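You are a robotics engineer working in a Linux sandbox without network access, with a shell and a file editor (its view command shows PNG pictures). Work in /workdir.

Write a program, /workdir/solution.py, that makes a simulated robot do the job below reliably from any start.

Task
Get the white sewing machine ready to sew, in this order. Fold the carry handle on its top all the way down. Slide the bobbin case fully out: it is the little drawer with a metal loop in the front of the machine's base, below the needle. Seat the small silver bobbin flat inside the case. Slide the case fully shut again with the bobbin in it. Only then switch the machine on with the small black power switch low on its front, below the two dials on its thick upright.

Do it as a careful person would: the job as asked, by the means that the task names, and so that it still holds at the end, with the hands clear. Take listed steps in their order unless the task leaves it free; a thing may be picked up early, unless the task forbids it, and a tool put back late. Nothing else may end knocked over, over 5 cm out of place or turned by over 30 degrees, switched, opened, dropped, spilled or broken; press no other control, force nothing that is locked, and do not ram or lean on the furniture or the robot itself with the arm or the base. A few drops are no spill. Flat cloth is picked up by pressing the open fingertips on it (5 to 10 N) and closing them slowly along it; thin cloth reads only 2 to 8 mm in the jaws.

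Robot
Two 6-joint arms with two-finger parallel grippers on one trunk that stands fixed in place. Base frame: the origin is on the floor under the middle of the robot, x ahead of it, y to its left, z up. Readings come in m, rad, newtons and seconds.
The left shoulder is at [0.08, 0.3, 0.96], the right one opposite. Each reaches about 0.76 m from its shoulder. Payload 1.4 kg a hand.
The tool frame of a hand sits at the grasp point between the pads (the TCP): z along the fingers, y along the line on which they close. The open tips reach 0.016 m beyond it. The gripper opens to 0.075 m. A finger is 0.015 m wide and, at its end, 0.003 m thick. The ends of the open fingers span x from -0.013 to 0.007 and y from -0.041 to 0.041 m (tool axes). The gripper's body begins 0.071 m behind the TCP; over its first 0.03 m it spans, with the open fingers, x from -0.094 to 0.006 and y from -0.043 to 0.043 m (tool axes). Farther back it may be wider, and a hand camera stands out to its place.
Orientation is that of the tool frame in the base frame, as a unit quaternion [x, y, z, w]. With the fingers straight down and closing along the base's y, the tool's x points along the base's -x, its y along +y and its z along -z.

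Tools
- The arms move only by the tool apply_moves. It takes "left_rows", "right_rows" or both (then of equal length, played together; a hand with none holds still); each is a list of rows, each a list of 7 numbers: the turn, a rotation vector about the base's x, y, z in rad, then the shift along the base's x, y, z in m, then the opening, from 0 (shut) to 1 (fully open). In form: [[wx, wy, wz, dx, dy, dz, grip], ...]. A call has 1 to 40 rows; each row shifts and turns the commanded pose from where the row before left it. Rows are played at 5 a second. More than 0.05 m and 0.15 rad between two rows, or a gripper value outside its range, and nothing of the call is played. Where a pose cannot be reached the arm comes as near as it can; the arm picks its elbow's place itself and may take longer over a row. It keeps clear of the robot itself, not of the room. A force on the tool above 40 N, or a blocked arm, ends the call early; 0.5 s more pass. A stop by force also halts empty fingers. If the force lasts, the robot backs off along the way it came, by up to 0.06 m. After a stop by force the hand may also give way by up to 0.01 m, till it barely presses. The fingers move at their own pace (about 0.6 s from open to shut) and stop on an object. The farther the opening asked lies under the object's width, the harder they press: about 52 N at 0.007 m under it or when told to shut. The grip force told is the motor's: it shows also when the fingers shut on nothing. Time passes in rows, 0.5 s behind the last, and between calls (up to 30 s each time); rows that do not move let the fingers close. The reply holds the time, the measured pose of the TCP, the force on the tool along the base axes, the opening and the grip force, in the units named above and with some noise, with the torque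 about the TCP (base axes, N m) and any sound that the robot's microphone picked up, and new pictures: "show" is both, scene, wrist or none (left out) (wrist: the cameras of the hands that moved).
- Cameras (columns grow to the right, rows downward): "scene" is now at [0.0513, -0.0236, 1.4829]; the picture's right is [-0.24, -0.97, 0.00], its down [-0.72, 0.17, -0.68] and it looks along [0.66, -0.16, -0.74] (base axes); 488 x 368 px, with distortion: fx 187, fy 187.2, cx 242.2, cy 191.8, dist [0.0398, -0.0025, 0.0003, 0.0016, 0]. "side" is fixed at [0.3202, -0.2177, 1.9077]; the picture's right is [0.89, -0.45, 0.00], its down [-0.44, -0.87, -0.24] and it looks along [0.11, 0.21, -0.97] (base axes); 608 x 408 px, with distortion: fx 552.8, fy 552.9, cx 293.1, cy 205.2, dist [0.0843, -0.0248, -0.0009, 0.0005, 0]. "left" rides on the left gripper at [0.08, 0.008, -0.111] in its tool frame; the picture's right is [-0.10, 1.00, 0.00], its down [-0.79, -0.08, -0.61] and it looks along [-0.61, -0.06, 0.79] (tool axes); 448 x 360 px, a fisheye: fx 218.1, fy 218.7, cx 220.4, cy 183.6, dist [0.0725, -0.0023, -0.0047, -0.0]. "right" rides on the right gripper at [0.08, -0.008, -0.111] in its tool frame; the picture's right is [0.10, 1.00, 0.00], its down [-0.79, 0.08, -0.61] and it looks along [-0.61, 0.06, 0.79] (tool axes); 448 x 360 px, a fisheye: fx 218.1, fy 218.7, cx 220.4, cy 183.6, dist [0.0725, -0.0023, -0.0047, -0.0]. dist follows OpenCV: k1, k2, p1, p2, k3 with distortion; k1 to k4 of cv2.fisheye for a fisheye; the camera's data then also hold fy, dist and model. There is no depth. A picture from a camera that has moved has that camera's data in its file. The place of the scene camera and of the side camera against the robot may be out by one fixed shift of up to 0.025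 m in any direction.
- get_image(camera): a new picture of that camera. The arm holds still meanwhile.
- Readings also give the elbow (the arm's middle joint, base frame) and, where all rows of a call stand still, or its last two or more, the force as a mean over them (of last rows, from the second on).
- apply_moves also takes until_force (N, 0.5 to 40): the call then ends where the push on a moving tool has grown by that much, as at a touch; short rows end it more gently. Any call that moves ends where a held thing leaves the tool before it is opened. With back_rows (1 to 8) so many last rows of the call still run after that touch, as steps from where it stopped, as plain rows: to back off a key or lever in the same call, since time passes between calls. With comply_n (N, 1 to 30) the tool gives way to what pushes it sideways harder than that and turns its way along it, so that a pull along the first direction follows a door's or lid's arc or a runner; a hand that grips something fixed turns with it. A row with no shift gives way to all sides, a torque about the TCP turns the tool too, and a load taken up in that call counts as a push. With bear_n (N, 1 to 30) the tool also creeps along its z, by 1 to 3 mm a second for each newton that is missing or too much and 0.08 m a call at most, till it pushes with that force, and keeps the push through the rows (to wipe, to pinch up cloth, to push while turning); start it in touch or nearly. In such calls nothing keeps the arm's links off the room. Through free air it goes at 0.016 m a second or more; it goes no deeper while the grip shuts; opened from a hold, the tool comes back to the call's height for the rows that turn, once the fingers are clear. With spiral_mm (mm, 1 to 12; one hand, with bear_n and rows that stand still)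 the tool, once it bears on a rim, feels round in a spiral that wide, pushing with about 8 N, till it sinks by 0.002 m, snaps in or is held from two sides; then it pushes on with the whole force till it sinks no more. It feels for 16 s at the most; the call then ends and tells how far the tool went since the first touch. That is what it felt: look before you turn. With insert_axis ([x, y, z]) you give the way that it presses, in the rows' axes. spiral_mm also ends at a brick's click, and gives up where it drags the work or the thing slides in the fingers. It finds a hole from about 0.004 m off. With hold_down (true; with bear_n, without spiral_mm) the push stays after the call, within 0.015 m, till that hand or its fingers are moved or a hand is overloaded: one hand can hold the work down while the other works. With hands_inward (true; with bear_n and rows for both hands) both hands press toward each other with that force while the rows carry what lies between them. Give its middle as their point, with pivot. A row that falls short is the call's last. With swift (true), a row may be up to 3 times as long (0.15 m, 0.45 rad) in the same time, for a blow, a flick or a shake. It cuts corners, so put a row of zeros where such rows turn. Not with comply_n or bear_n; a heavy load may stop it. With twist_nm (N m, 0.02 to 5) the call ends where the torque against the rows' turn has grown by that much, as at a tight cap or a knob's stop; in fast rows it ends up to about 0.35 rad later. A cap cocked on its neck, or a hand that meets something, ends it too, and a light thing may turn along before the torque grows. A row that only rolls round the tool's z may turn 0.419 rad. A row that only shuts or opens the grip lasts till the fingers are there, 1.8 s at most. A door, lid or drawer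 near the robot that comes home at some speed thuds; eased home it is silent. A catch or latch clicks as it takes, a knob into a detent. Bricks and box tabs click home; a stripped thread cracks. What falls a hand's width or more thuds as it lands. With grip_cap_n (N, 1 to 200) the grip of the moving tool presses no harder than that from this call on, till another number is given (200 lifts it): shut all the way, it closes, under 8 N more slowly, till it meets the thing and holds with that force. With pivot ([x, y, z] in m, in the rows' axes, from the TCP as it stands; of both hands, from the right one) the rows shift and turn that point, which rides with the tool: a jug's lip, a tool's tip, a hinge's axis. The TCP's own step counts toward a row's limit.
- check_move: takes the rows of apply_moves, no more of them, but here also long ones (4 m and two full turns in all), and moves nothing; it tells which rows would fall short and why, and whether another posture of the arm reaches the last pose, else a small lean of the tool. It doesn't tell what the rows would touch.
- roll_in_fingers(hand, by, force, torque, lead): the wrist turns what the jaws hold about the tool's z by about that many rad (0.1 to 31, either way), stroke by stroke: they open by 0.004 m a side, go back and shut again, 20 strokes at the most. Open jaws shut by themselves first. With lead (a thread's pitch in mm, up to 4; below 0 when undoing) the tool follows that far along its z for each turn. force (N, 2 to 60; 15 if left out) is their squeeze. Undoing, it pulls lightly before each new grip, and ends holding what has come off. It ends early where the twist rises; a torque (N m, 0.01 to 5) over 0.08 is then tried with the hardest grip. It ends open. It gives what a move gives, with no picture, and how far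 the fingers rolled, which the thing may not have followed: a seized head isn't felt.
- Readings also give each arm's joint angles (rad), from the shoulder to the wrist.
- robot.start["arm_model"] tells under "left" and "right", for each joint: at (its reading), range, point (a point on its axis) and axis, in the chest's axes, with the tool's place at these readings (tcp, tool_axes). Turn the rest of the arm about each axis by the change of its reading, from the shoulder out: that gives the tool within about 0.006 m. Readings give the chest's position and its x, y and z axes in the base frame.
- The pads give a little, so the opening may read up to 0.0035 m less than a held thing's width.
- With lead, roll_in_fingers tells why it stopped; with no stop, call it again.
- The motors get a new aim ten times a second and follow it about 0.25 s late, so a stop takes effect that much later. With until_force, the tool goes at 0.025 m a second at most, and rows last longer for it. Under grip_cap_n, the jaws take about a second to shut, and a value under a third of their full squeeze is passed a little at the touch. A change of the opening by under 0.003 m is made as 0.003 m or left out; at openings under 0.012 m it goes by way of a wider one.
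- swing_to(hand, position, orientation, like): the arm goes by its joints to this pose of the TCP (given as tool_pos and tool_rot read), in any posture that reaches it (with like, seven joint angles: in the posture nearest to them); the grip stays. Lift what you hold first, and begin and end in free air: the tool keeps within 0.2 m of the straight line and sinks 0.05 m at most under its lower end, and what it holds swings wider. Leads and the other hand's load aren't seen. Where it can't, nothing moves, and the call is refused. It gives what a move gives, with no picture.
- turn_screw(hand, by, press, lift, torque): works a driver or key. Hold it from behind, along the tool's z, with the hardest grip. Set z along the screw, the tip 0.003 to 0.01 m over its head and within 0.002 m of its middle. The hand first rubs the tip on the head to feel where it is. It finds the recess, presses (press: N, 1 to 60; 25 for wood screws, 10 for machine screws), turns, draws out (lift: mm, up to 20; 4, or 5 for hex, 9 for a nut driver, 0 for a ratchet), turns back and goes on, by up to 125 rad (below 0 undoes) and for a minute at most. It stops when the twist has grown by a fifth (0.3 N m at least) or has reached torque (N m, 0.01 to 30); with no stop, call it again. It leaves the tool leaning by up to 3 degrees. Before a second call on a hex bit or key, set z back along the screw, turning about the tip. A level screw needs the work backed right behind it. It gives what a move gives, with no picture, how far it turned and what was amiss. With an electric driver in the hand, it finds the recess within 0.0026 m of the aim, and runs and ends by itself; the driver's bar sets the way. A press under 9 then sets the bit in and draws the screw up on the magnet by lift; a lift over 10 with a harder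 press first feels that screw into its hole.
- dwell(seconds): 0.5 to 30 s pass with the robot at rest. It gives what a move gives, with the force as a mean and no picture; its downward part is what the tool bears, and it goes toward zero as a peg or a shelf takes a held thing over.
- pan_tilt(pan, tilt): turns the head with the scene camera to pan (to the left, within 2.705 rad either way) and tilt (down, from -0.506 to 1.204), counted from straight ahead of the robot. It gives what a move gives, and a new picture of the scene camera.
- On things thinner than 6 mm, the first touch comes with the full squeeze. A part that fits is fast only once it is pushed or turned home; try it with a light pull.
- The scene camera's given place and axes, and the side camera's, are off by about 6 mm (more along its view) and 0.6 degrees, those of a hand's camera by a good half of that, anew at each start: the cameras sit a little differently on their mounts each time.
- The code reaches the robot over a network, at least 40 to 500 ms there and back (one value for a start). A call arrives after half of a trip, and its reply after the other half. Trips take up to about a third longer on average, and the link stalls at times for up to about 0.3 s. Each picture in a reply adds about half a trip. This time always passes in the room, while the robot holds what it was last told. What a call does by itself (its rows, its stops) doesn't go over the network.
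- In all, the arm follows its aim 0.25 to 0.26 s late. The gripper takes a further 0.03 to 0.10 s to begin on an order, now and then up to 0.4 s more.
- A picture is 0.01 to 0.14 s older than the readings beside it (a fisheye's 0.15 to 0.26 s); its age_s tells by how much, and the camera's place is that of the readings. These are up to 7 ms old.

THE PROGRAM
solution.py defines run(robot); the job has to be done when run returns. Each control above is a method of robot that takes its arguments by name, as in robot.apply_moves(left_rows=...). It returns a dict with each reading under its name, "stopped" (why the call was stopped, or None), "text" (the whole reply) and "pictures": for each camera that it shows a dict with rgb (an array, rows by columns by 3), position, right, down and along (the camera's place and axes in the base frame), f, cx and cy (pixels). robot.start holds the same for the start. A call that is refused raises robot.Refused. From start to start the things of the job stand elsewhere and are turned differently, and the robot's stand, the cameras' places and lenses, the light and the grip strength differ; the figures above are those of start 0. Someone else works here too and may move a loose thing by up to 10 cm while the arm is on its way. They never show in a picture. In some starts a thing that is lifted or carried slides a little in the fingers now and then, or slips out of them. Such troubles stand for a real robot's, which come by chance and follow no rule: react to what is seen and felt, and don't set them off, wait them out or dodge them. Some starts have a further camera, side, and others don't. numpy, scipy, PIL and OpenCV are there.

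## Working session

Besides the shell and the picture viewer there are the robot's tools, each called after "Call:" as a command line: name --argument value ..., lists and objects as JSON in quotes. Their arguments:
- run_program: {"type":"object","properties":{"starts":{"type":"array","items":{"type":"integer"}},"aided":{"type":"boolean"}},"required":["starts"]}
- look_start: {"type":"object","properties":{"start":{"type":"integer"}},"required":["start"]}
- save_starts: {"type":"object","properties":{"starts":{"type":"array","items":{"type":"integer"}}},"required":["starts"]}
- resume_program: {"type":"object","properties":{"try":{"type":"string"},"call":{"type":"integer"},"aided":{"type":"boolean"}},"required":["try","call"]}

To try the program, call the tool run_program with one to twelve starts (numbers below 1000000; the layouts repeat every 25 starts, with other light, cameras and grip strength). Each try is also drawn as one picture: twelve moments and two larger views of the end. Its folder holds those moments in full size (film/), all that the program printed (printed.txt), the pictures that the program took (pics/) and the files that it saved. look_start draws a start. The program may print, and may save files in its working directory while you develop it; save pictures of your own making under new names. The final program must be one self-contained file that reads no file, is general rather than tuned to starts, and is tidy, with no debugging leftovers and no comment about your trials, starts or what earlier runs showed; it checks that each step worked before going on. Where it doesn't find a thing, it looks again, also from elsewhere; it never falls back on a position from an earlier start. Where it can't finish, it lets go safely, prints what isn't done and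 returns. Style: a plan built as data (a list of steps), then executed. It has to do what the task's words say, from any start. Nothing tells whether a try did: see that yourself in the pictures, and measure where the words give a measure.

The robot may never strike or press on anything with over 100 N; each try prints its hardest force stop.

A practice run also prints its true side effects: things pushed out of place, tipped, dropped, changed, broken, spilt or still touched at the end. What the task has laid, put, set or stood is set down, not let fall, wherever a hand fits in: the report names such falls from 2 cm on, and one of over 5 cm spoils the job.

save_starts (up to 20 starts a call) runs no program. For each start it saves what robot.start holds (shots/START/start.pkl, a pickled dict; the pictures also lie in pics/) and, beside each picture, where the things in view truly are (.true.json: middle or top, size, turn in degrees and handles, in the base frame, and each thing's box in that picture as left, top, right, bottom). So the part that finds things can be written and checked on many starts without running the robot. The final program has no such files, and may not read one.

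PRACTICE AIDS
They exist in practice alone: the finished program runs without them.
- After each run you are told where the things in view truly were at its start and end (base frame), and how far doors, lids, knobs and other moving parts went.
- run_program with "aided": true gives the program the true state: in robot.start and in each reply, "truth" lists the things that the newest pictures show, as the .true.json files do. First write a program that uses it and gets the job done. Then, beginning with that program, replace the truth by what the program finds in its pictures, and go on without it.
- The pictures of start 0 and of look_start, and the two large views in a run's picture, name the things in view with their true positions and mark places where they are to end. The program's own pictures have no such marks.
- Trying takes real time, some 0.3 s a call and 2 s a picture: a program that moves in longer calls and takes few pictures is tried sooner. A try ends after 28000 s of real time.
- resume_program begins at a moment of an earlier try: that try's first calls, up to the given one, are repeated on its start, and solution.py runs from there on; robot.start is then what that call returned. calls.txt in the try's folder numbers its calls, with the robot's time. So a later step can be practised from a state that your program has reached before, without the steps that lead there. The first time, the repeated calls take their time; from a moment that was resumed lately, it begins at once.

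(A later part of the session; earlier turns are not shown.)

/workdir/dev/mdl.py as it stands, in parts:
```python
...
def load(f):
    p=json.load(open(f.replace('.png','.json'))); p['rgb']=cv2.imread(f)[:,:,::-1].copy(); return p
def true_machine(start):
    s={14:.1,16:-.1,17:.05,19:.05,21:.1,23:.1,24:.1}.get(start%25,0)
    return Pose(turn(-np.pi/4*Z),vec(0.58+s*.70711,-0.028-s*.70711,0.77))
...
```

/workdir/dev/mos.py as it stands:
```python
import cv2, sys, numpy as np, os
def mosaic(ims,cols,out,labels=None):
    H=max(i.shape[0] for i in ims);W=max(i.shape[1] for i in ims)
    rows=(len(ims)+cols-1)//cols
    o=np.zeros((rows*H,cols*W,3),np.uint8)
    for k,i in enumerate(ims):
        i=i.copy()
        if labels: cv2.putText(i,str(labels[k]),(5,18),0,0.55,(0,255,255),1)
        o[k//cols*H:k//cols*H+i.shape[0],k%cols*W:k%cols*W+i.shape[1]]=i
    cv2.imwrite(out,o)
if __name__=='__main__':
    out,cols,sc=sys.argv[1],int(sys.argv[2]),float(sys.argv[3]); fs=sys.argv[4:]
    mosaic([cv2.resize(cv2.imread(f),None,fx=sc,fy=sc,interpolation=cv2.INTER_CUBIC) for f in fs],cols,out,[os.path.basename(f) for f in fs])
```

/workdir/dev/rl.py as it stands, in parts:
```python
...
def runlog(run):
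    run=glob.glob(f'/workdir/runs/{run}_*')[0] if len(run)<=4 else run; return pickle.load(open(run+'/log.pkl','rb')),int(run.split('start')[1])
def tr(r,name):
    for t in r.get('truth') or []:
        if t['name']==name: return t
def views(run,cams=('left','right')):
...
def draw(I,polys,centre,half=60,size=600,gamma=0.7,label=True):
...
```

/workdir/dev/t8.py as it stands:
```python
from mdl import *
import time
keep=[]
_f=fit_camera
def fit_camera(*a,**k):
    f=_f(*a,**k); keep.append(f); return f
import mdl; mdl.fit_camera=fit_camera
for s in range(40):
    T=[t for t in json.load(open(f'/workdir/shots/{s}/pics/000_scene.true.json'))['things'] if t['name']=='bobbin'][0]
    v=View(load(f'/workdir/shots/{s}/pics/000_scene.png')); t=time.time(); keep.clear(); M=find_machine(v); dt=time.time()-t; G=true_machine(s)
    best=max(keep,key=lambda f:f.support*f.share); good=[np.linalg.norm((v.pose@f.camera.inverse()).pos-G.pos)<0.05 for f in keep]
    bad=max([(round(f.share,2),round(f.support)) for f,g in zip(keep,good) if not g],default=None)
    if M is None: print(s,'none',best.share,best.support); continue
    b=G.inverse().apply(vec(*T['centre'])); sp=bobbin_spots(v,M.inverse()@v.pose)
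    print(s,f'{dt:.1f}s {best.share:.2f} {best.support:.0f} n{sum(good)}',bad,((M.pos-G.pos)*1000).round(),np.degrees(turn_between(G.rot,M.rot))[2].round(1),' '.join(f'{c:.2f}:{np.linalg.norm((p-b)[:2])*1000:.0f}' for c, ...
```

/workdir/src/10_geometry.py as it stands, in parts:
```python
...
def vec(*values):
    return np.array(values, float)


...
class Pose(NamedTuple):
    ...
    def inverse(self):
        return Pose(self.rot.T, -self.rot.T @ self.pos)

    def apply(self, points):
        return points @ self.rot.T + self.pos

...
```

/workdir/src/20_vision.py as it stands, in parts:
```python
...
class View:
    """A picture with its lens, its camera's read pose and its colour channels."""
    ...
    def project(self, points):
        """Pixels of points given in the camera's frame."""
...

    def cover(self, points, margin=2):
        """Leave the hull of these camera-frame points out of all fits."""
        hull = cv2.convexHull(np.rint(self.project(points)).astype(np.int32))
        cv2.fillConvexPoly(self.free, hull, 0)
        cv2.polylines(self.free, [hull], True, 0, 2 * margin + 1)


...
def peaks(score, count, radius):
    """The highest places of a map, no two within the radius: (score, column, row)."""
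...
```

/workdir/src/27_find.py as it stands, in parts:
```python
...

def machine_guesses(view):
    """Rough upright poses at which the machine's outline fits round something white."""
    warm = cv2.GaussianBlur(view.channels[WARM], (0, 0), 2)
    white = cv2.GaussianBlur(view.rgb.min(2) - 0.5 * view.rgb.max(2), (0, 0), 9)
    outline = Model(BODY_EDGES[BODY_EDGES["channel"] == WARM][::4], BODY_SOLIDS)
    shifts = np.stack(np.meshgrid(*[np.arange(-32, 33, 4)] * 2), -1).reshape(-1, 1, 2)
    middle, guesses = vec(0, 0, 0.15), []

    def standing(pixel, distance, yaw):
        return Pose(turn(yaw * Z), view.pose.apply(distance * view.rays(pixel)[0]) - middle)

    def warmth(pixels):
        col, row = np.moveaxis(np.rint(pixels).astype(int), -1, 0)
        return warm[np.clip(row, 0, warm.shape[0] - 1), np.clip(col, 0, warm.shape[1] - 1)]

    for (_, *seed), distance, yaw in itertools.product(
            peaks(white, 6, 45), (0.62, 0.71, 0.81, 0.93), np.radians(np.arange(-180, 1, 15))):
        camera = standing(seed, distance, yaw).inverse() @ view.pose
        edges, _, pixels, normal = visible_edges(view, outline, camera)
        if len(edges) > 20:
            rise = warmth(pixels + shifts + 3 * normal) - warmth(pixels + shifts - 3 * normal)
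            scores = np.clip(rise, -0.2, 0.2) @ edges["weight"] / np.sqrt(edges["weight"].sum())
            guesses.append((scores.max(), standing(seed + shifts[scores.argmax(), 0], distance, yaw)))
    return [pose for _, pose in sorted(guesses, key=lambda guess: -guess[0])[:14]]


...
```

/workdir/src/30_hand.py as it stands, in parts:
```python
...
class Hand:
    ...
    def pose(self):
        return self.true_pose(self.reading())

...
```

View /workdir/dev/a.png

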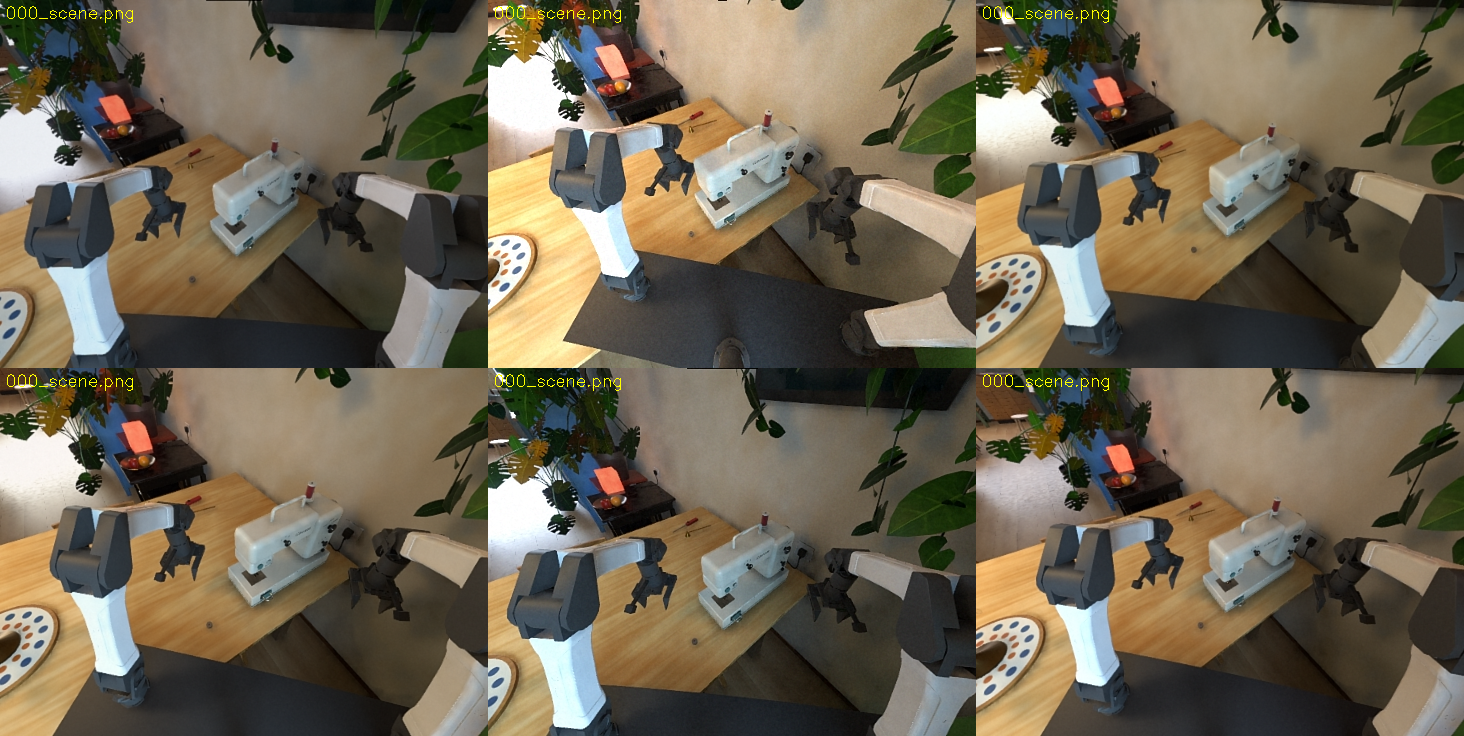

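```bash
cd /workdir; cat > dev/t9.py <<'E'
from mdl import *
for s in (4,16,19,30,32,36,0,1):
    v=View(load(f'/workdir/shots/{s}/pics/000_scene.png'));G=true_machine(s)
    white = cv2.GaussianBlur(v.rgb.min(2) - 0.5 * v.rgb.max(2), (0, 0), 9)
    c=v.pose.inverse().apply(G.apply(vec(0,0,.15)))
    print(s,v.project(c).round(),np.linalg.norm(c).round(2),[(round(a),b,c) for a,b,c in peaks(white,10,45)])
E
cd dev; python3 t9.py
```

```text
4 [256. 199.] 0.77 [(113, 25, 151), (96, 0, 189), (79, 65, 172), (77, 74, 286), (76, 87, 332), (75, 395, 196), (71, 413, 334), (70, 46, 111), (69, 0, 113), (66, 230, 198)]
16 [257. 176.] 0.72 [(126, 36, 98), (110, 113, 230), (90, 59, 59), (89, 0, 70), (89, 25, 253), (86, 70, 128), (84, 229, 173), (82, 0, 294), (80, 132, 271), (75, 271, 156)]
19 [275. 182.] 0.8 [(121, 15, 119), (107, 60, 117), (89, 89, 265), (84, 103, 308), (70, 423, 367), (68, 453, 325), (67, 255, 181), (63, 38, 158), (63, 0, 332), (59, 44, 271)]
30 [283. 180.] 0.77 [(116, 27, 96), (94, 96, 246), (90, 108, 290), (90, 71, 106), (75, 40, 140), (73, 451, 367), (72, 487, 318), (70, 254, 179), (63, 36, 260), (60, 296, 161)]
32 [262. 202.] 0.77 [(127, 25, 142), (93, 0, 180), (91, 79, 340), (90, 67, 291), (78, 59, 172), (68, 0, 316), (64, 230, 200), (64, 57, 110), (63, 426, 358), (60, 403, 207)]
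36 [275. 190.] 0.77 [(92, 44, 115), (89, 102, 257), (87, 112, 301), (70, 0, 323), (69, 46, 268), (68, 465, 337), (65, 252, 187), (65, 0, 105), (58, 81, 141), (55, 293, 168)]
0 [213. 192.] 0.77 [(69, 0, 367), (68, 180, 199), (61, 369, 248), (57, 363, 293), (56, 215, 170), (53, 48, 205), (50, 17, 325), (49, 199, 240), (48, 45, 366), (45, 6, 222)]
1 [216. 182.] 0.77 [(64, 181, 186), (57, 403, 253), (56, 392, 298), (53, 216, 157), (50, 223, 203), (48, 0, 367), (48, 130, 30), (47, 187, 231), (45, 0, 208), (45, 96, 0)]
```

```bash
cd /workdir; python3 - <<'E'
p='src/27_find.py'; s=open(p).read()
s=s.replace('''    middle, guesses = vec(0, 0, 0.15), []
''','''    middle, guesses = vec(0, 0, 0.15), []
    within_reach = np.zeros(white.shape, np.uint8)
    cv2.fillConvexPoly(within_reach, view.hull(view.pose.inverse().apply(WORKSPACE)), 1)
''').replace("peaks(white, 6, 45)","peaks(white * within_reach, 7, 35)")
s=s.replace('''def machine_guesses(view):''','''WORKSPACE = np.array(list(itertools.product((0.35, 0.85), (-0.35, 0.35), (0.8, 1.05))))


def machine_guesses(view):''')
open(p,'w').write(s)
p='src/20_vision.py'; s=open(p).read()
s=s.replace('''    def cover(self, points, margin=2):
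        """Leave the hull of these camera-frame points out of all fits."""
        hull = cv2.convexHull(np.rint(self.project(points)).astype(np.int32))
''','''    def hull(self, points):
        return cv2.convexHull(np.rint(self.project(points)).astype(np.int32))

    def cover(self, points, margin=2):
        """Leave the hull of these camera-frame points out of all fits."""
        hull = self.hull(points)
''')
open(p,'w').write(s)
E
cd dev; python3 t8.py
```

```text
0 0.7s 0.63 87 n10 (np.float64(0.36), 43) [ 8.  5. 23.] 0.5 0.28:319 0.27:3 0.09:257 0.09:179
1 0.7s 0.62 94 n11 (np.float64(0.36), 48) [ 5. -8. 16.] 0.0 0.30:346 0.24:1 0.15:482 0.13:251
2 0.7s 0.63 91 n8 (np.float64(0.36), 56) [ 9.  5. 10.] -0.3 0.28:334 0.22:1 0.11:301 0.11:619
3 0.7s 0.62 88 n11 (np.float64(0.34), 40) [-14. -10.  22.] -0.4 0.25:1 0.13:269 0.08:158 0.07:650
4 0.7s 0.62 81 n10 (np.float64(0.39), 45) [ 6. -5. 23.] 0.1 0.25:3 0.23:709 0.23:300 0.15:248
5 0.7s 0.59 105 n10 (np.float64(0.35), 53) [-1. -2.  8.] -0.0 0.28:310 0.27:2 0.13:256 0.09:170
6 0.7s 0.60 105 n9 (np.float64(0.35), 52) [-0. -3.  7.] -0.5 0.36:675 0.24:327 0.23:1 0.11:236
7 0.7s 0.60 103 n11 (np.float64(0.35), 54) [ 11. -12.   6.] -0.3 0.30:324 0.26:2 0.14:238 0.12:119
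8 0.7s 0.62 95 n10 (np.float64(0.36), 48) [ 0. -8.  5.] -0.3 0.38:646 0.20:360 0.14:3 0.13:265
9 0.7s 0.63 100 n8 (np.float64(0.36), 49) [12. -3. 17.] 0.4 0.29:1 0.24:323 0.15:165 0.11:554
10 0.7s 0.64 86 n10 (np.float64(0.37), 43) [-14.   3.  15.] -0.5 0.31:344 0.16:1 0.12:544 0.12:251
11 0.7s 0.61 102 n9 (np.float64(0.36), 55) [ 7.  3. 11.] -0.2 0.27:2 0.20:378 0.10:115 0.07:596
12 0.7s 0.62 88 n11 (np.float64(0.36), 44) [-10.   2.  10.] -0.6 0.26:762 0.25:309 0.20:1 0.13:276
13 0.7s 0.60 103 n11 (np.float64(0.35), 51) [ 6.  7. 14.] 0.1 0.25:3 0.17:326 0.12:172 0.12:246
14 0.7s 0.58 101 n13 (np.float64(0.16), 33) [-5. -1. 18.] -0.5 0.22:3 0.14:176 0.08:252 0.07:546
15 0.7s 0.60 112 n8 (np.float64(0.34), 53) [ 2. 11. 17.] 0.0 0.26:2 0.25:344 0.13:133 0.08:505
16 0.7s 0.62 84 n8 (np.float64(0.39), 48) [15.  1.  8.] 0.1 0.28:299 0.21:2 0.11:244 0.10:475
17 0.7s 0.62 92 n10 (np.float64(0.36), 45) [-3. -7. 11.] -0.0 0.24:1 0.19:385 0.10:194 0.08:519
18 0.7s 0.61 110 n11 (np.float64(0.35), 54) [-1.  4. 19.] 0.3 0.28:2 0.16:325 0.11:559 0.10:182
19 0.7s 0.62 79 n10 (np.float64(0.39), 45) [-3.  4. 17.] 0.5 0.30:329 0.17:239 0.12:3 0.08:151
20 0.7s 0.61 86 n11 (np.float64(0.37), 44) [ 3. 10. 19.] 0.2 0.26:294 0.23:1 0.13:264 0.12:658
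21 0.7s 0.60 92 n12 (np.float64(0.21), 29) [ 5. -8. 21.] -0.2 0.23:357 0.22:652 0.21:1 0.12:250
22 0.7s 0.62 102 n10 (np.float64(0.35), 50) [1. 1. 5.] -0.1 0.28:1 0.23:339 0.09:149 0.08:262
23 0.7s 0.60 76 n12 (np.float64(0.15), 9) [ 5. -4. 20.] 0.4 0.28:352 0.25:2 0.12:625 0.11:277
24 0.7s 0.59 84 n13 (np.float64(0.25), 33) [ 5. -6.  7.] -0.3 0.24:409 0.16:3 0.08:424 0.08:139
25 0.7s 0.62 80 n7 (np.float64(0.37), 41) [ 5.  9. 14.] 0.8 0.23:320 0.20:2 0.12:261 0.08:667
26 0.7s 0.63 88 n9 (np.float64(0.36), 43) [ 2. -6. 10.] 0.0 0.31:349 0.22:1 0.13:251 0.10:91
27 0.7s 0.62 85 n6 (np.float64(0.37), 44) [ 8. -5. 14.] -0.0 0.34:320 0.21:3 0.12:298 0.09:540
28 0.8s 0.61 95 n11 (np.float64(0.36), 48) [-1. -6.  5.] -0.4 0.27:2 0.11:262 0.09:580 0.09:608
29 0.8s 0.63 93 n9 (np.float64(0.36), 49) [ 2.  4. 20.] -0.7 0.25:1 0.20:331 0.13:184 0.08:265
30 0.8s 0.62 90 n9 (np.float64(0.38), 49) [6. 3. 9.] 0.2 0.33:305 0.29:703 0.19:3 0.15:256
31 0.8s 0.61 101 n9 (np.float64(0.35), 50) [-1.  2. 10.] -0.1 0.26:1 0.22:338 0.10:511 0.09:132
32 0.8s 0.63 84 n9 (np.float64(0.38), 44) [-3. 15. 17.] 0.5 0.28:320 0.23:2 0.15:238 0.09:629
33 0.8s 0.61 110 n9 (np.float64(0.34), 53) [-4. -9. 18.] -0.3 0.21:1 0.19:376 0.11:84 0.09:455
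34 0.8s 0.61 98 n12 (np.float64(0.36), 50) [11. -7. 10.] -0.3 0.31:304 0.25:1 0.20:694 0.12:247
35 0.8s 0.62 91 n8 (np.float64(0.37), 47) [ 1. 13.  9.] -0.3 0.26:349 0.22:1 0.11:624 0.09:118
36 0.8s 0.63 83 n9 (np.float64(0.38), 44) [-1. -5. 24.] -0.0 0.28:348 0.22:2 0.13:260 0.09:113
37 0.8s 0.61 88 n10 (np.float64(0.36), 45) [-6.  8. 10.] -0.8 0.31:763 0.28:307 0.23:3 0.15:279
38 0.8s 0.60 101 n10 (np.float64(0.36), 54) [10. -5.  7.] -0.0 0.32:699 0.26:1 0.19:379 0.13:249
39 0.8s 0.59 98 n12 (np.float64(0.2), 29) [10.  4. 20.] -0.3 0.22:374 0.19:1 0.12:176 0.10:598
```

```bash
cd /workdir; cat dev/par.py | head -60; grep -n "pick\|down\|look" runs/009_start21/printed.txt | sed -n 1,60p | cut -c1-170; ls runs/009_start21/pics | head -80 | tr '\n' ' '
```

```text
from mdl import *
P0=dict(bx=.2,by=.085,bz=.07,bz0=.002,br=.005,ux0=.07,ux1=.2,uy=.065,uz=.28,ur=.015,ax0=-.18,ay=.05,az0=.19,az1=.293,ar=.015,hx0=-.18,hx1=-.09,hy=.05,hz=.15,hr=.012,
 s0=.012,s1=.017,sp=.0005,d1y=-.083,d1r=.0125,d2y=-.083,d2r=.018,d3y=-.068,d3r=.0115,dt=.006,ky=-.055,kr=.011,fx=.023,fz0=.03,fz1=.056,fy=-.089)
def machine(p,out=0.0):
    class o: pass
    o.__dict__; q=type('q',(),p)
    B=[(vec(-q.bx,-q.by,q.bz0),vec(q.bx,q.by,q.bz),q.br),(vec(q.ux0,-q.uy,0.066),vec(q.ux1,q.uy,q.uz),q.ur),(vec(q.ax0,-q.ay,q.az0),vec(.09,q.ay,q.az1),q.ar),(vec(q.hx0,-q.hy,q.hz),vec(q.hx1,q.hy,.215),q.hr)]
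    E=[box(lo,hi,r,WARM,step=0.008 if i==0 else 0.012,weight=0.5) for i,(lo,hi,r) in enumerate(B)]
    for z,s in((q.s0,-1),(q.s1,1)):
        E.append(line(vec(-.192,-q.by-q.sp,z),vec(.192,-q.by-q.sp,z),s*Z,RED,face=-Y))
        E.append(line(vec(-q.bx-q.sp,-.078,z),vec(-q.bx-q.sp,.078,z),s*Z,RED,face=-X))
    E+=[disc(vec(.135,q.d1y,.15),-Y,q.d1r,q.dt,BRIGHT),disc(vec(.135,q.d2y,.225),-Y,q.d2r,q.dt,BRIGHT),disc(vec(-.06,q.d3y,.25),-Y,q.d3r,q.dt,BRIGHT),disc(vec(-.15,q.ky,.185),-Y,q.kr,.003,RED)]
    E.append(box(vec(-.135-q.fx,q.fy-out,q.fz0),vec(-.135+q.fx,q.fy+.003-out,q.fz1),0.0,UNTEAL,step=0.004))
    return Model(np.concatenate(E),np.array([[lo+0.3*r,hi-0.3*r] for lo,hi,r in B]))

F0=dict(i0=.0155,i1=.0155,i2=.0142,i3=.0088,i4=.0008,i5=-.0112,t0=.003,t1=.0048,t2=.0066,t3=.0079,t4=.0138,t5=.0197,e=.0155)
def fingers(p,w=0.075):
    q=type('q',(),p);E=[]
    for s in(-1,1):
        inner=[vec(x,s*w/2,z) for x,z in zip((.004,-.003,-.0063,-.011,-.0182,-.0256),(q.i0,q.i1,q.i2,q.i3,q.i4,q.i5))]
        outer=[vec(.006,s*(w/2+t),z) for t,z in zip((q.t0,q.t1,q.t2,q.t3,q.t4,q.t5),(.012,.002,-.009,-.0135,-.027,-.042))]
        E+=[line(a,b,-s*Y,RED,step=.003,face=X) for a,b in zip(inner,inner[1:])]+[line(a,b,s*Y,RED,step=.003,face=X) for a,b in zip(outer,outer[1:])]
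        E.append(line(vec(.005,s*(w/2+.0008),q.e),vec(.005,s*(w/2+.0022),q.e),Z,RED,face=X,weight=6))
    return Model(np.concatenate(E))
def cover_hand(v,mount,w):
    inv=mount.inverse()
    for s in(-1,1):
        for pts in ([(.006,0,.016),(-.006,0,.016),(.006,.003,.016),(.006,.008,-.014),(.006,0,-.014),(-.028,0,-.014),(-.028,.008,-.014)],[(.006,.008,-.014),(.006,0,-.014),(-.028,0,-.014),(.008,.025,-.055),(.008,0,-.055),(-.07,0,-.075),(.008,.022,-.075),(.008,0,-.075)]):
            P=np.array(pts); P[:,1]=s*(P[:,1]+w/2); v.cover(inv.apply(P))
    v.cover(inv.apply(np.array([(x,y,z) for x in(.008,-.09) for y in(-.045,0,.045) for z in(-.068,-.12,-.2)])))
def shots(runs,cams=('left','right')):
    out=[]
    for run in runs:
        run=glob.glob(f'/workdir/runs/{run}_*')[0]; st=int(run.split('start')[1]); L=pickle.load(open(run+'/log.pkl','rb')); last=None;k=0
        if run[14:17] in('003','004'): L=[('',pickle.load(open(f'/workdir/shots/{st}/start.pkl','rb')))]+L
        for tag,r in L:
            if 'left_tool_pos' in r: last=r
            for c,p in r['pictures'].items():
                if c in cams and last is not None:
                    T=Pose(Rotation.from_quat(last[c+'_tool_rot']).as_matrix(),vec(*last[c+'_tool_pos']))
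                    out.append(dict(start=st,run=run,cam=c,pic=p,tool=T,w=last[c+'_width'],q=last[c+'_joint angles'],truth=r.get('truth'),tag=tag,k=k));k+=1
    return out
def ba(items,build,p0,keys,prior=0.004,iters=6,reach=3,lee=[.07]*3+[.01]*3):
    "items: dicts with view, guess, cam (current), about, arg"
    p=dict(p0)
    for it in range(iters):
        H=np.eye(len(keys))/prior**2; g=-np.array([p[k]-p0[k] for k in keys])/prior**2; sh=[]
        for I in items:
            arg=I.get('arg',()); m=build(p,*arg); v=I['view']
            f=fit_camera(v,m,I['camera'],lee if 'lee' not in I else I['lee'],I['about'],reaches=(reach,reach)); I['camera']=cam=f.camera; sh.append(f.share); I['share']=f.share
            ed=m.edges.copy(); ed['length']=m.edges['length']+np.arange(len(ed))*1e-12
            e,P,px,n=visible_edges(v,Model(ed,m.solids),cam)
            if len(e)<10: continue
            idx=np.rint((e['length'][:,None]-m.edges['length'][None])/1e-12)==np.arange(len(ed))[None]; idx=idx.argmax(1)
            off,cl=match_edges(v,e,px,n,reach); w=e['weight']*cl/(1+(off/1.0)**2)
            Jc=np.stack([dot(v.project(cam.nudged(d,I['about']).inverse().apply(P))-px,n) for d in 1e-5*np.eye(6)],1)/1e-5
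            side=(P-e['at'])/np.maximum(e['round'],1e-9)[:,None]; Jp=[]
            for k in keys:
                m2=cache(build,p,k,arg)
                if len(m2.edges)!=len(ed): Jp.append(np.zeros(len(e)));continue
3:   look 6 0.83 228 d [-0.5 -1.7 -2.2] [-1.  -3.1  1.2] now [ -60.6 -272.2  116.2] case 0.0
4:   look 8 0.96 60 d [-4.   2.8  0. ] [ 0.6  0.4 -0.8] now [-335.8  -46.4  151.2] case 0.0
5:   look 10 0.77 100 d [ 1.7  1.  -2.4] [0.5 0.8 0.3] now [-291.8 -158.2  118.9] case 0.0
7:   look 13 0.73 179 d [-1.   0.9 -1.8] [ 0.2  0.3 -0.2] now [-170.1 -139.8   98.7] case 0.0
10:   look 17 0.64 130 d [ 0.8 -2.5 -0. ] [ 0.2 -0.  -0.1] now [-136.4 -121.    78. ] case 0.0
12:   look 19 0.65 141 d [0.2 0.3 0.2] [-0.   0.1  0. ] now [-136.6 -118.2   74.3] case 0.0
13:down      l t18.3 at [-137.4 -116.5   65.6] miss [-0.5 -0.7  0.4] [-0.   0.3  0.2] F [ 0.7  0.5 -1.4] w 0.0204 
14:down      l t19.1 at [-136.4 -112.5   55.6] miss [ 0.8  0.7 -0.6] [-0.  -0.1 -0.2] F [ 0.5  0.4 -1.1] w 0.0204 
15:down      l t19.9 at [-137.1 -110.8   49.3] miss [ 0.4 -0.1  2.2] [ 0.  -0.4 -0.3] F [-0.1  0.3 -0.6] w 0.0204 
16:down      l t20.7 at [-138.6 -110.9   46.2] miss [-1.1 -0.2 -0.9] [ 0.   0.2 -0.1] F [-0.2  0.2 -0.2] w 0.0204 
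17:   look 24 0.66 118 d [-0.3  0.3  0.5] [0. 0. 0.] now [-138.9 -110.6   46.7] case 0.0
53:   look 44 0.61 103 d [-0.7  5.5  0.4] [0.3 0.1 0.6] now [-140.2 -163.2   47.8] case 0.052
56:   look 48 0.68 159 d [ 0.9 -2.9 -2.1] [-0.2 -0.2 -0.5] now [-142.6 -167.2   71.6] case 0.052
57:   look 50 0.76 106 d [ 0.8 -3.   2. ] [ 0.1 -0.2 -0. ] now [-277.6 -169.6   97.4] case 0.052
60:pick      l t46.8 at [-446.   -66.1  139.1] miss [3.9 4.7 0.1] [0.9 0.  0.5] F [ 0.  -0.9 -0.9] w 0.045 
61:   look 54 0.85 37 d [4.  0.7 0.3] [-0.4  0.1  0.4] now [-442.   -65.4  139.4] case 0.052
62:pick set  l t47.9 at [-450.5  -69.4  139.1] miss [-0.6  1.4  0.1] [-0.1  0.2 -0. ] F [ 0.5 -1.2 -1.9] w 0.045 
63:pick      l t49.1 at [-448.1  -67.    81.5] miss [1.8 3.8 2.5] [ 0.5 -0.2  0.4] F [ 1.3 -0.5 -3.3] w 0.045 
64:   look 57 0.87 36 d [-0.6 -0.1  1. ] [-0.1 -0.   0.1] now [-448.7  -67.1   82.5] case 0.052
65:pick set  l t50.3 at [-450.8  -69.3   78.4] miss [-1.   1.5 -0.6] [ 0.3 -0.   0.2] F [ 0.8 -1.  -1.9] w 0.045 
66:pick      l t51.3 at [-447.9  -66.9   46.4] miss [2.  3.9 2.4] [ 0.7 -0.2  0.3] F [ 1.3 -0.5 -3.6] w 0.045 
67:   look 60 0.87 32 d [-1.5  0.   1.4] [-0.1 -0.   0.1] now [-449.3  -66.9   47.8] case 0.052
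68:pick set  l t52.6 at [-449.6  -69.4   43.3] miss [ 0.3  1.4 -0.7] [ 0.1 -0.1  0.3] F [ 0.7 -0.9 -2.2] w 0.045 
70:down      l t53.4 at [-450.1  -69.9   35.4] miss [-0.4 -0.   0.2] [0.1 0.  0.2] F [ 0.9 -0.9 -2.5] w 0.045 
71:down      l t54.2 at [-450.1  -69.9   28.9] miss [-0.3  0.4  1.8] [-0.   0.2  0.2] F [ 2.9 -0.5 -7.5] w 0.045 
72:down      l t55.0 at [-450.1  -69.9   28.8] miss [-0.2  0.9  9.8] [-0.   0.2  0.2] F [ 11.1   1.1 -28.5] w 0.045 
73:down      l t56.7 at [-450.2  -70.    28.8] miss [-0.3  0.8  9.8] [0.  0.3 0.1] F [ 27.7   4.2 -70.7] w 0.045 
74:   look 67 0.92 35 d [-0.7  0.   0.5] [-0.   0.   0.1] now [-450.9  -70.    29.3] case 0.052
76:   look 69 0.00 0 d [0. 0. 0.] [0. 0. 0.] now [-449.3  -69.9   30.1] case 0.052
78:   look 71 0.83 14 d [0. 0. 0.] [0. 0. 0.] now [-455.2  -71.8   83.6] case 0.052
81:   look 74 0.70 193 d [-1.1 -1.6 -3. ] [ 0.6 -0.3 -1. ] now [-174.1 -137.5  147.5] case 0.052
84:   look 84 0.63 140 d [0.5 0.9 0.6] [-0.1 -0.   0.1] now [-141.3 -111.2  119.9] case 0.052
86:   look 89 0.70 169 d [-1.5  1.8 -2.2] [-0.2  0.6  0.1] now [-141.5 -113.    81.5] case 0.052
87:down      l t80.2 at [-141.3 -112.7   73.5] miss [ 0.2 -0.7  1.3] [-0.2 -0.3 -0.1] F [  9.6   1.1 -15.8] w 0.0 
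88:down      l t81.2 at [-140.3 -112.    70.7] miss [ 1.1 -0.8  7.8] [-0.2 -0.6  0. ] F [ 10.6   1.5 -17.4] w 0.0 
89:down      l t82.3 at [-140.4 -110.2   60.8] miss [0.9 0.  7.2] [ 0.3 -0.6 -0. ] F [ 10.6   1.5 -17.9] w 0.0 
90:down      l t83.1 at [-140.8 -111.    55.3] miss [ 0.5 -0.8  1.7] [ 0.1 -0.3 -0.1] F [ 10.1   1.5 -17.5] w 0.0 
91:   look 95 0.66 143 d [ 0.3 -0.9  2. ] [0.1 0.  0.1] now [-140.5 -111.9   57.3] case 0.052
94:   look 99 0.57 91 d [ 0.1  1.3 -0.9] [ 0.1 -0.5 -0.1] now [-139.9 -111.   129.4] case 0.052
96:   look 103 0.75 203 d [ 0.   0.7 -2.1] [0.3 0.4 0.1] now [-167.8 -186.1  120.5] case 0.052
99:   look 107 0.68 149 d [ 0.8 -2.6  2. ] [-0.1 -0.5 -0.1] now [-137.1 -167.7  110.5] case 0.052
101:   look 114 0.68 153 d [-1.4  0.3 -2.1] [-0.1  0.5 -0.1] now [-139.6 -169.2   69.6] case 0.052
102:down      l t100.5 at [-136.2 -167.9   68.1] miss [ 2.7 -0.9  6. ] [-0.2 -0.7  0.1] F [  9.6   1.1 -12.3] w 0.02 
103:down      l t101.5 at [-138.1 -165.    58.4] miss [ 0.  -0.1  3.8] [-0.2 -0.7  0.3] F [  8.8   1.1 -11.3] w 0.02 
104:down      l t102.5 at [-136.5 -162.6   57.1] miss [1.  0.1 9.9] [ 0.2 -0.7  0.2] F [ 10.    1.4 -13.4] w 0.02 
105:down      l t103.3 at [-137.2 -162.1   47.2] miss [0.3 0.7 0. ] [ 0.  -0.1  0.2] F [  9.7   1.3 -13.2] w 0.02 
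106:   look 119 0.62 115 d [0.5 0.4 1. ] [ 0.1 -0.1  0.2] now [-136.8 -161.7   48.2] case 0.052
134:   look 135 0.68 119 d [-0.  -3.9 -1.2] [-0.6  0.2 -0.4] now [-139.2 -110.6   48.5] case -0.0
137:   look 139 0.61 146 d [1.9 5.6 8.7] [ 0.4 -1.7  0.4] now [-143.2 -106.2  136.5] case -0.0
138:   look 141 0.73 94 d [-1.8 -0.3 -5.1] [-0.1  1.1  0.1] now [-291.4 -152.5  143.6] case -0.0
140:   look 144 0.80 160 d [-1.2  2.5  3.9] [ 0.7  1.2 -2.4] now [ 120.3 -173.8  102.8] case -0.0
142:   look 146 0.74 156 d [ 0.9 -0.7  1.2] [ 0.2 -0.1 -0.2] now [ 133.4 -107.2  104.9] case -0.0
147:   look 150 0.72 141 d [0.1 0.2 0.2] [-0.2 -0.3 -0.3] now [133.4 -84.9  98.8] case -0.0
170:   look 162 0.78 136 d [-7.1  4.6 -1.7] [-0.2  0.2  1.1] now [151.3 -84.6  89.5] case -0.0
173:   look 165 0.77 130 d [ 5.5 -3.3 -0.6] [-0.3 -0.1 -0.8] now [ 146.8 -106.8   73.6] case 0.0
174:   look 167 0.79 138 d [ 0.8 -0.  -0.4] [0.2 0.  0.2] now [ 145.7 -147.9   63.2] case 0.0
000_left.json 000_left.png 000_right.json 000_right.png 000_scene.json 000_scene.png 000_side.json 000_side.png 001_left.json 001_left.png 004_right.json 004_right.png 005_right.json 005_right.png 008_left.json 008_left.png 010_left.json 010_left.png 013_left.json 013_left.png 018_left.json 018_left.png 020_left.json 020_left.png 026_left.json 026_left.png 028_right.json 028_right.png 049_left.json 049_left.png 054_left.json 054_left.png 056_left.json 056_left.png 061_left.json 061_left.png 064_left.json 064_left.png 067_left.json 067_left.png 075_left.json 075_left.png 078_left.json 078_left.png 080_left.json 080_left.png 084_left.json 084_left.png 095_left.json 095_left.png 101_left.json 101_left.png 102_right.json 102_right.png 108_left.json 108_left.png 109_right.json 109_right.png 112_left.json 112_left.png 113_right.json 113_right.png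 117_left.json 117_left.png 122_left.json 122_left.png 130_left.json 130_left.png 135_left.json 135_left.png 138_right.json 138_right.png 154_left.json 154_left.png 158_left.json 158_left.png 161_left.json 161_left.png 164_right.json 164_right.png 
```

```bash
cd /workdir; python3 dev/mos.py dev/a.png 3 1.15 $(for k in 056 061 064 067 075 078; do echo runs/009_start21/pics/${k}_left.png; done)
```

```text
(no output)
```

View /workdir/dev/a.png

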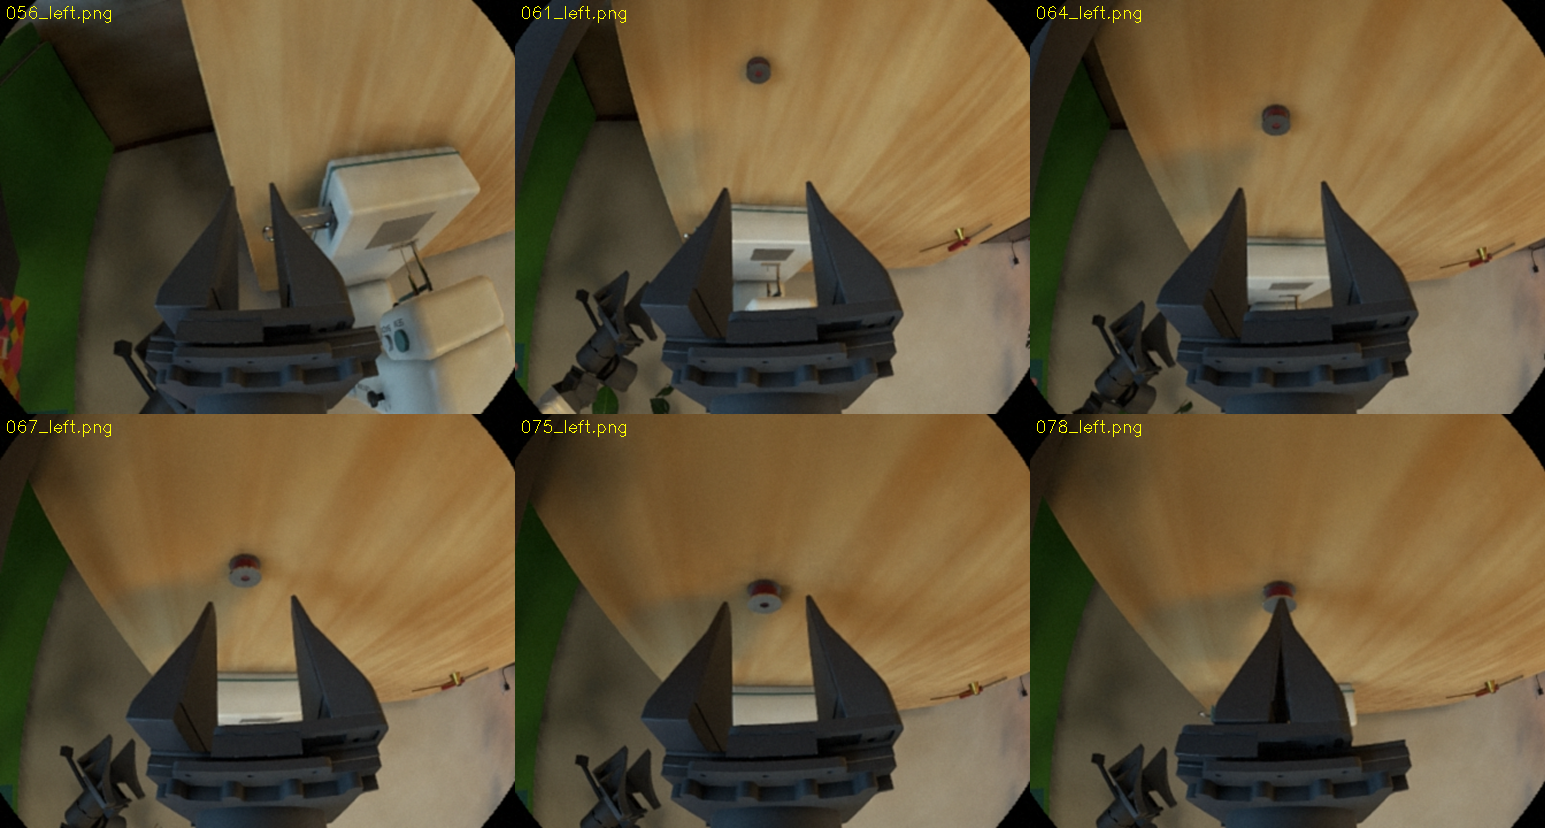

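```bash
cd /workdir/dev; cat > t10.py <<'E'
from rl import *
V=views('009',('left',)); pickle.dump(V,open('v009.pkl','wb'))
L,st=runlog('009'); M=true_machine(st)
b=[tr(r,'bobbin') for _,r in L if tr(r,'bobbin')][0]; print(b); c=M.inverse().apply(vec(*b['centre'])); print(c)
ims=[]
for I in V:
    if I['k'] in (54,57,60,67,69,71):
        print(I['k'],I['share'],I['support'],I['camera'].pos)
        ims.append(draw(I,[],c,half=26,size=500))
mosaic(ims,3,'a.png')
E
python3 t10.py
```

```text
{'name': 'bobbin', 'centre': [0.288, 0.166, 0.776], 'size': [0.021, 0.02, 0.012], 'yaw': -42.0, 'tilt': 0, 'foot_top_z': [0.77, 0.782]}
[-0.4437 -0.0693  0.006 ]
54 0.8859162499441207 58.664726886142745 [-0.565  -0.0928  0.2028]
57 0.8759717142355514 55.17657596206371 [-0.5712 -0.0938  0.1457]
60 0.8735722383574102 34.37363687543739 [-0.5673 -0.0929  0.1108]
67 0.8998898917786058 34.43253373922543 [-0.568  -0.0947  0.0928]
69 0.17190379272090528 1.5931153829788671 [-0.5644 -0.0971  0.0913]
71 0.8347008870102824 14.722059138090994 [-0.575  -0.0951  0.1481]
```

View /workdir/dev/a.png

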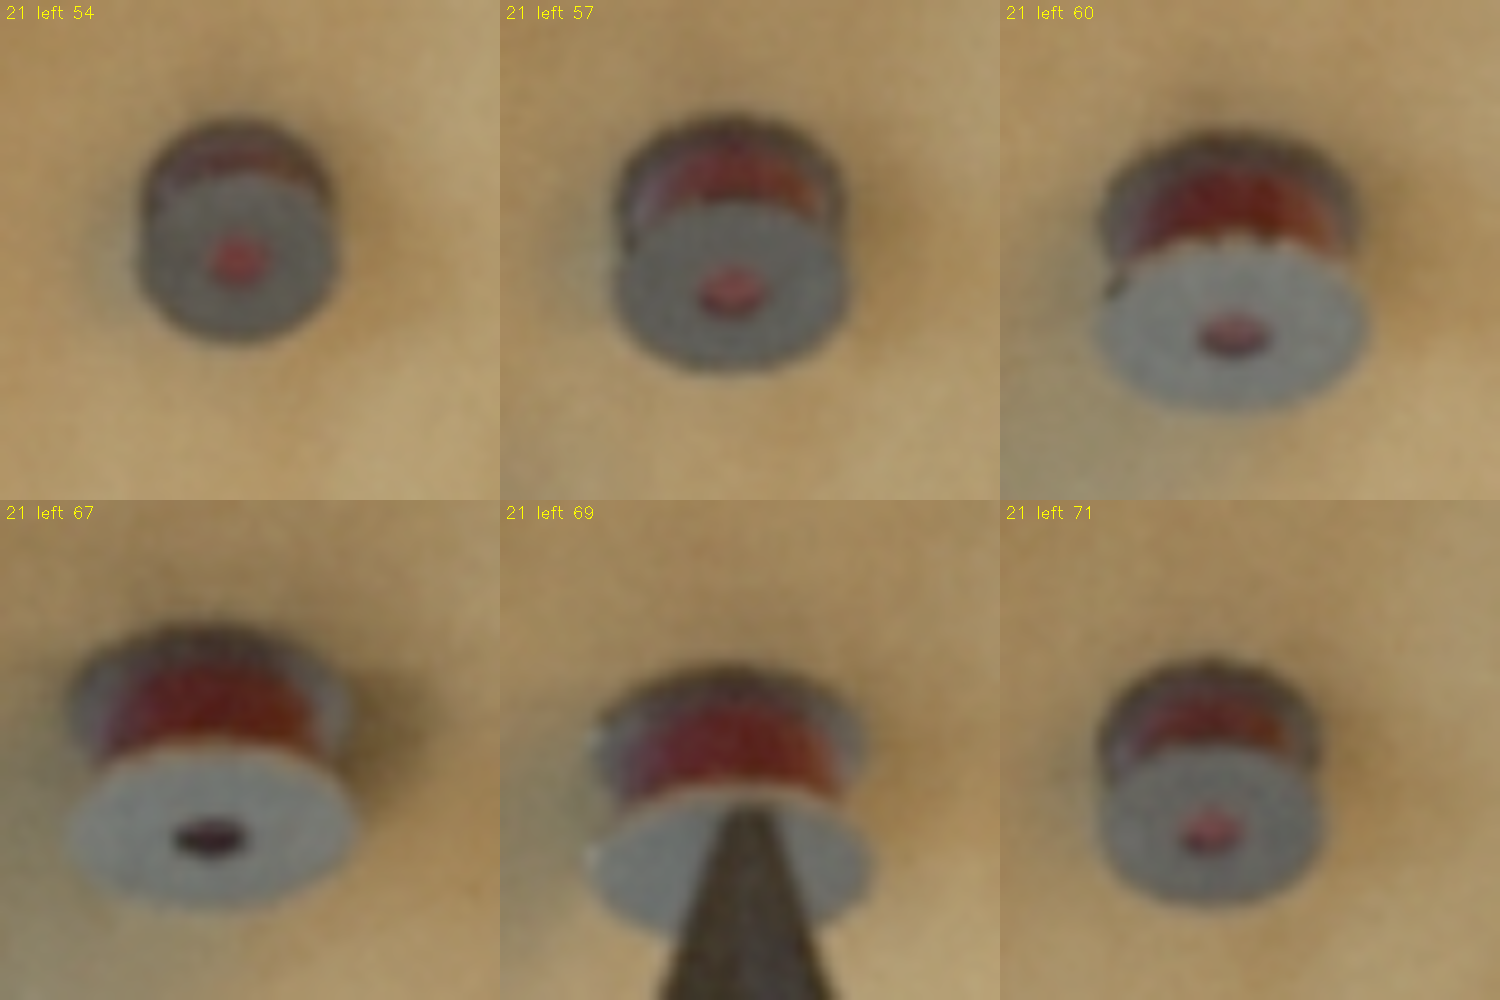

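```bash
cd /workdir/dev; cat x4.py | head -24; python3 - <<'E'
import json
S=set()
for s in range(40):
    for t in json.load(open(f'/workdir/shots/{s}/pics/000_scene.true.json'))['things']:
        S.add((t['name'],t.get('now'),str(t.get('range')),t.get('tilt')))
for x in sorted(S,key=str): print(x)
E
cat > t11.py <<'E'
from rl import *
V=views('008',('right',)); pickle.dump(V,open('v008.pkl','wb'))
ims=[]
for I in V:
    h=[t for t in I['reply'].get('truth') or [] if 'handle' in t['name']]
    print(I['k'],round(I['share'],2),round(I['support']),I['T'].pos,h and h[0]['now'])
    if I['T'].pos[2]>0.25: ims.append(cv2.resize(I['pic']['rgb'][:,:,::-1],None,fx=1.1,fy=1.1))
mosaic(ims,3,'a.png')
E
python3 t11.py
```

```text
def run(robot):
    c=aided_cell(robot); L,R=c.left,c.right
    H='sewing machine carry handle'; P='sewing machine power'
    try:
        R.move(Pose(aim(90,40),vec(-0.05,-0.30,0.14))); print(R.fit_mount().share); lk(R,0.0,(0.05,0.008))
        R.set_opening(0)
        j=c.machine.inverse().apply(vec(0.06,-0.3,0.9)); head=np.degrees(np.arctan2(-j[1],-j[0])); print(head)
        rot=aim(head,72); way=unit(rot[:,2]*(1,1,0))
        bar=vec(-0.005,0.01,0.335)
        for d,z in ((0.22,-0.03),(0.14,0.0),(0.07,0.025)):
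            t=Pose(rot,bar-d*way+z*Z); R.move(t); show(R,'go',t); lk(R,0.0,(0.03,0.006))
        t=Pose(rot,bar+0.005*way+0.022*Z); R.move(t); show(R,'over',t); R.settle(t,0.003); show(R,'over',t); lk(R)
        for i in range(4):
            R.shift(-0.008*Z,speed=0.04); show(R,'press'); print(now(H),heard(c))
        for i in range(9):
            R.shift(vec(0,-0.005,-0.005),speed=0.04); show(R,'drag'); print(now(H),heard(c))
            if i in(3,8): lk(R)
        for i in range(2):
            R.shift(vec(0,0,-0.008),speed=0.04); show(R,'press'); print(now(H),heard(c))
        R.move(R.pose().shifted(0.04*Z)); print(now(H),mpos())
        for d,z in ((0.07,0.025),(0.14,0.04),(0.14,0.0),(0.22,-0.03)):
            t=Pose(rot,bar-d*way+z*Z); R.move(t); show(R,'go',t); lk(R,0.0,(0.03,0.006))
        c.robot.get_image(camera='scene')
        rot=aim(85,80,-90); tip=vec(0.143,-0.067,0.095)-rot@vec(0.006,0,0.016)
('bobbin case', 0.0, 'None', None)
('bobbin', None, 'None', 0)
('presser foot lever', 0.0, 'None', None)
('sewing machine bobbin case', None, 'None', None)
('sewing machine carry handle', 0.0, 'None', None)
('sewing machine cord', None, 'None', None)
('sewing machine handwheel', 0.0, 'None', None)
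('sewing machine length dial', 100.0, 'None', None)
('sewing machine plug', None, 'None', 90)
('sewing machine power', 0.0, 'None', None)
('sewing machine reverse key', -0.0, 'None', None)
('sewing machine start key', -0.0, 'None', None)
('sewing machine stitch dial', 0.0, 'None', None)
('sewing machine tension dial', 50.0, 'None', None)
('sewing machine', None, 'None', 0)
('thread spool', None, 'None', 0)
1 0.77 127 [-0.0364 -0.3218  0.1144] 0.0
3 0.8 187 [-0.0493 -0.3004  0.1371] 0.0
4 0.81 191 [-0.0493 -0.3004  0.1371] 0.0
7 0.64 101 [-0.1015 -0.1879  0.2974] 0.0
9 0.61 54 [-0.0679 -0.1112  0.3377] 0.0
11 0.31 15 [-0.0333 -0.0494  0.3617] 0.0
14 0.25 9 [0.0007 0.0198 0.3579] 0.0
23 0.2 6 [0.0037 0.0106 0.3398] 18.3
29 0.5 32 [ 0.0053 -0.0153  0.3052] 85.0
34 0.35 24 [-0.0315 -0.0479  0.3507] 85.0
36 0.58 40 [-0.0615 -0.1088  0.3733] 85.0
38 0.64 68 [-0.0622 -0.1064  0.3328] 85.0
40 0.68 103 [-0.097  -0.1817  0.3038] 85.0
43 0.81 188 [ 0.1261 -0.1881  0.119 ] 85.0
46 0.87 194 [ 0.1372 -0.1442  0.0953] 85.0
49 0.82 190 [ 0.1363 -0.1133  0.0952] 85.0
52 0.82 192 [ 0.1364 -0.0985  0.0944] 85.0
58 0.79 173 [ 0.1372 -0.0841  0.0966] 85.0
68 0.51 106 [ 0.1555 -0.0734  0.0941] 85.0
71 0.77 172 [ 0.1448 -0.0914  0.0798] 85.0
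73 0.82 192 [ 0.1461 -0.0986  0.0928] 85.0
75 0.84 188 [ 0.1478 -0.1322  0.0886] 85.0
77 0.85 179 [ 0.1495 -0.1819  0.0882] 85.0
```

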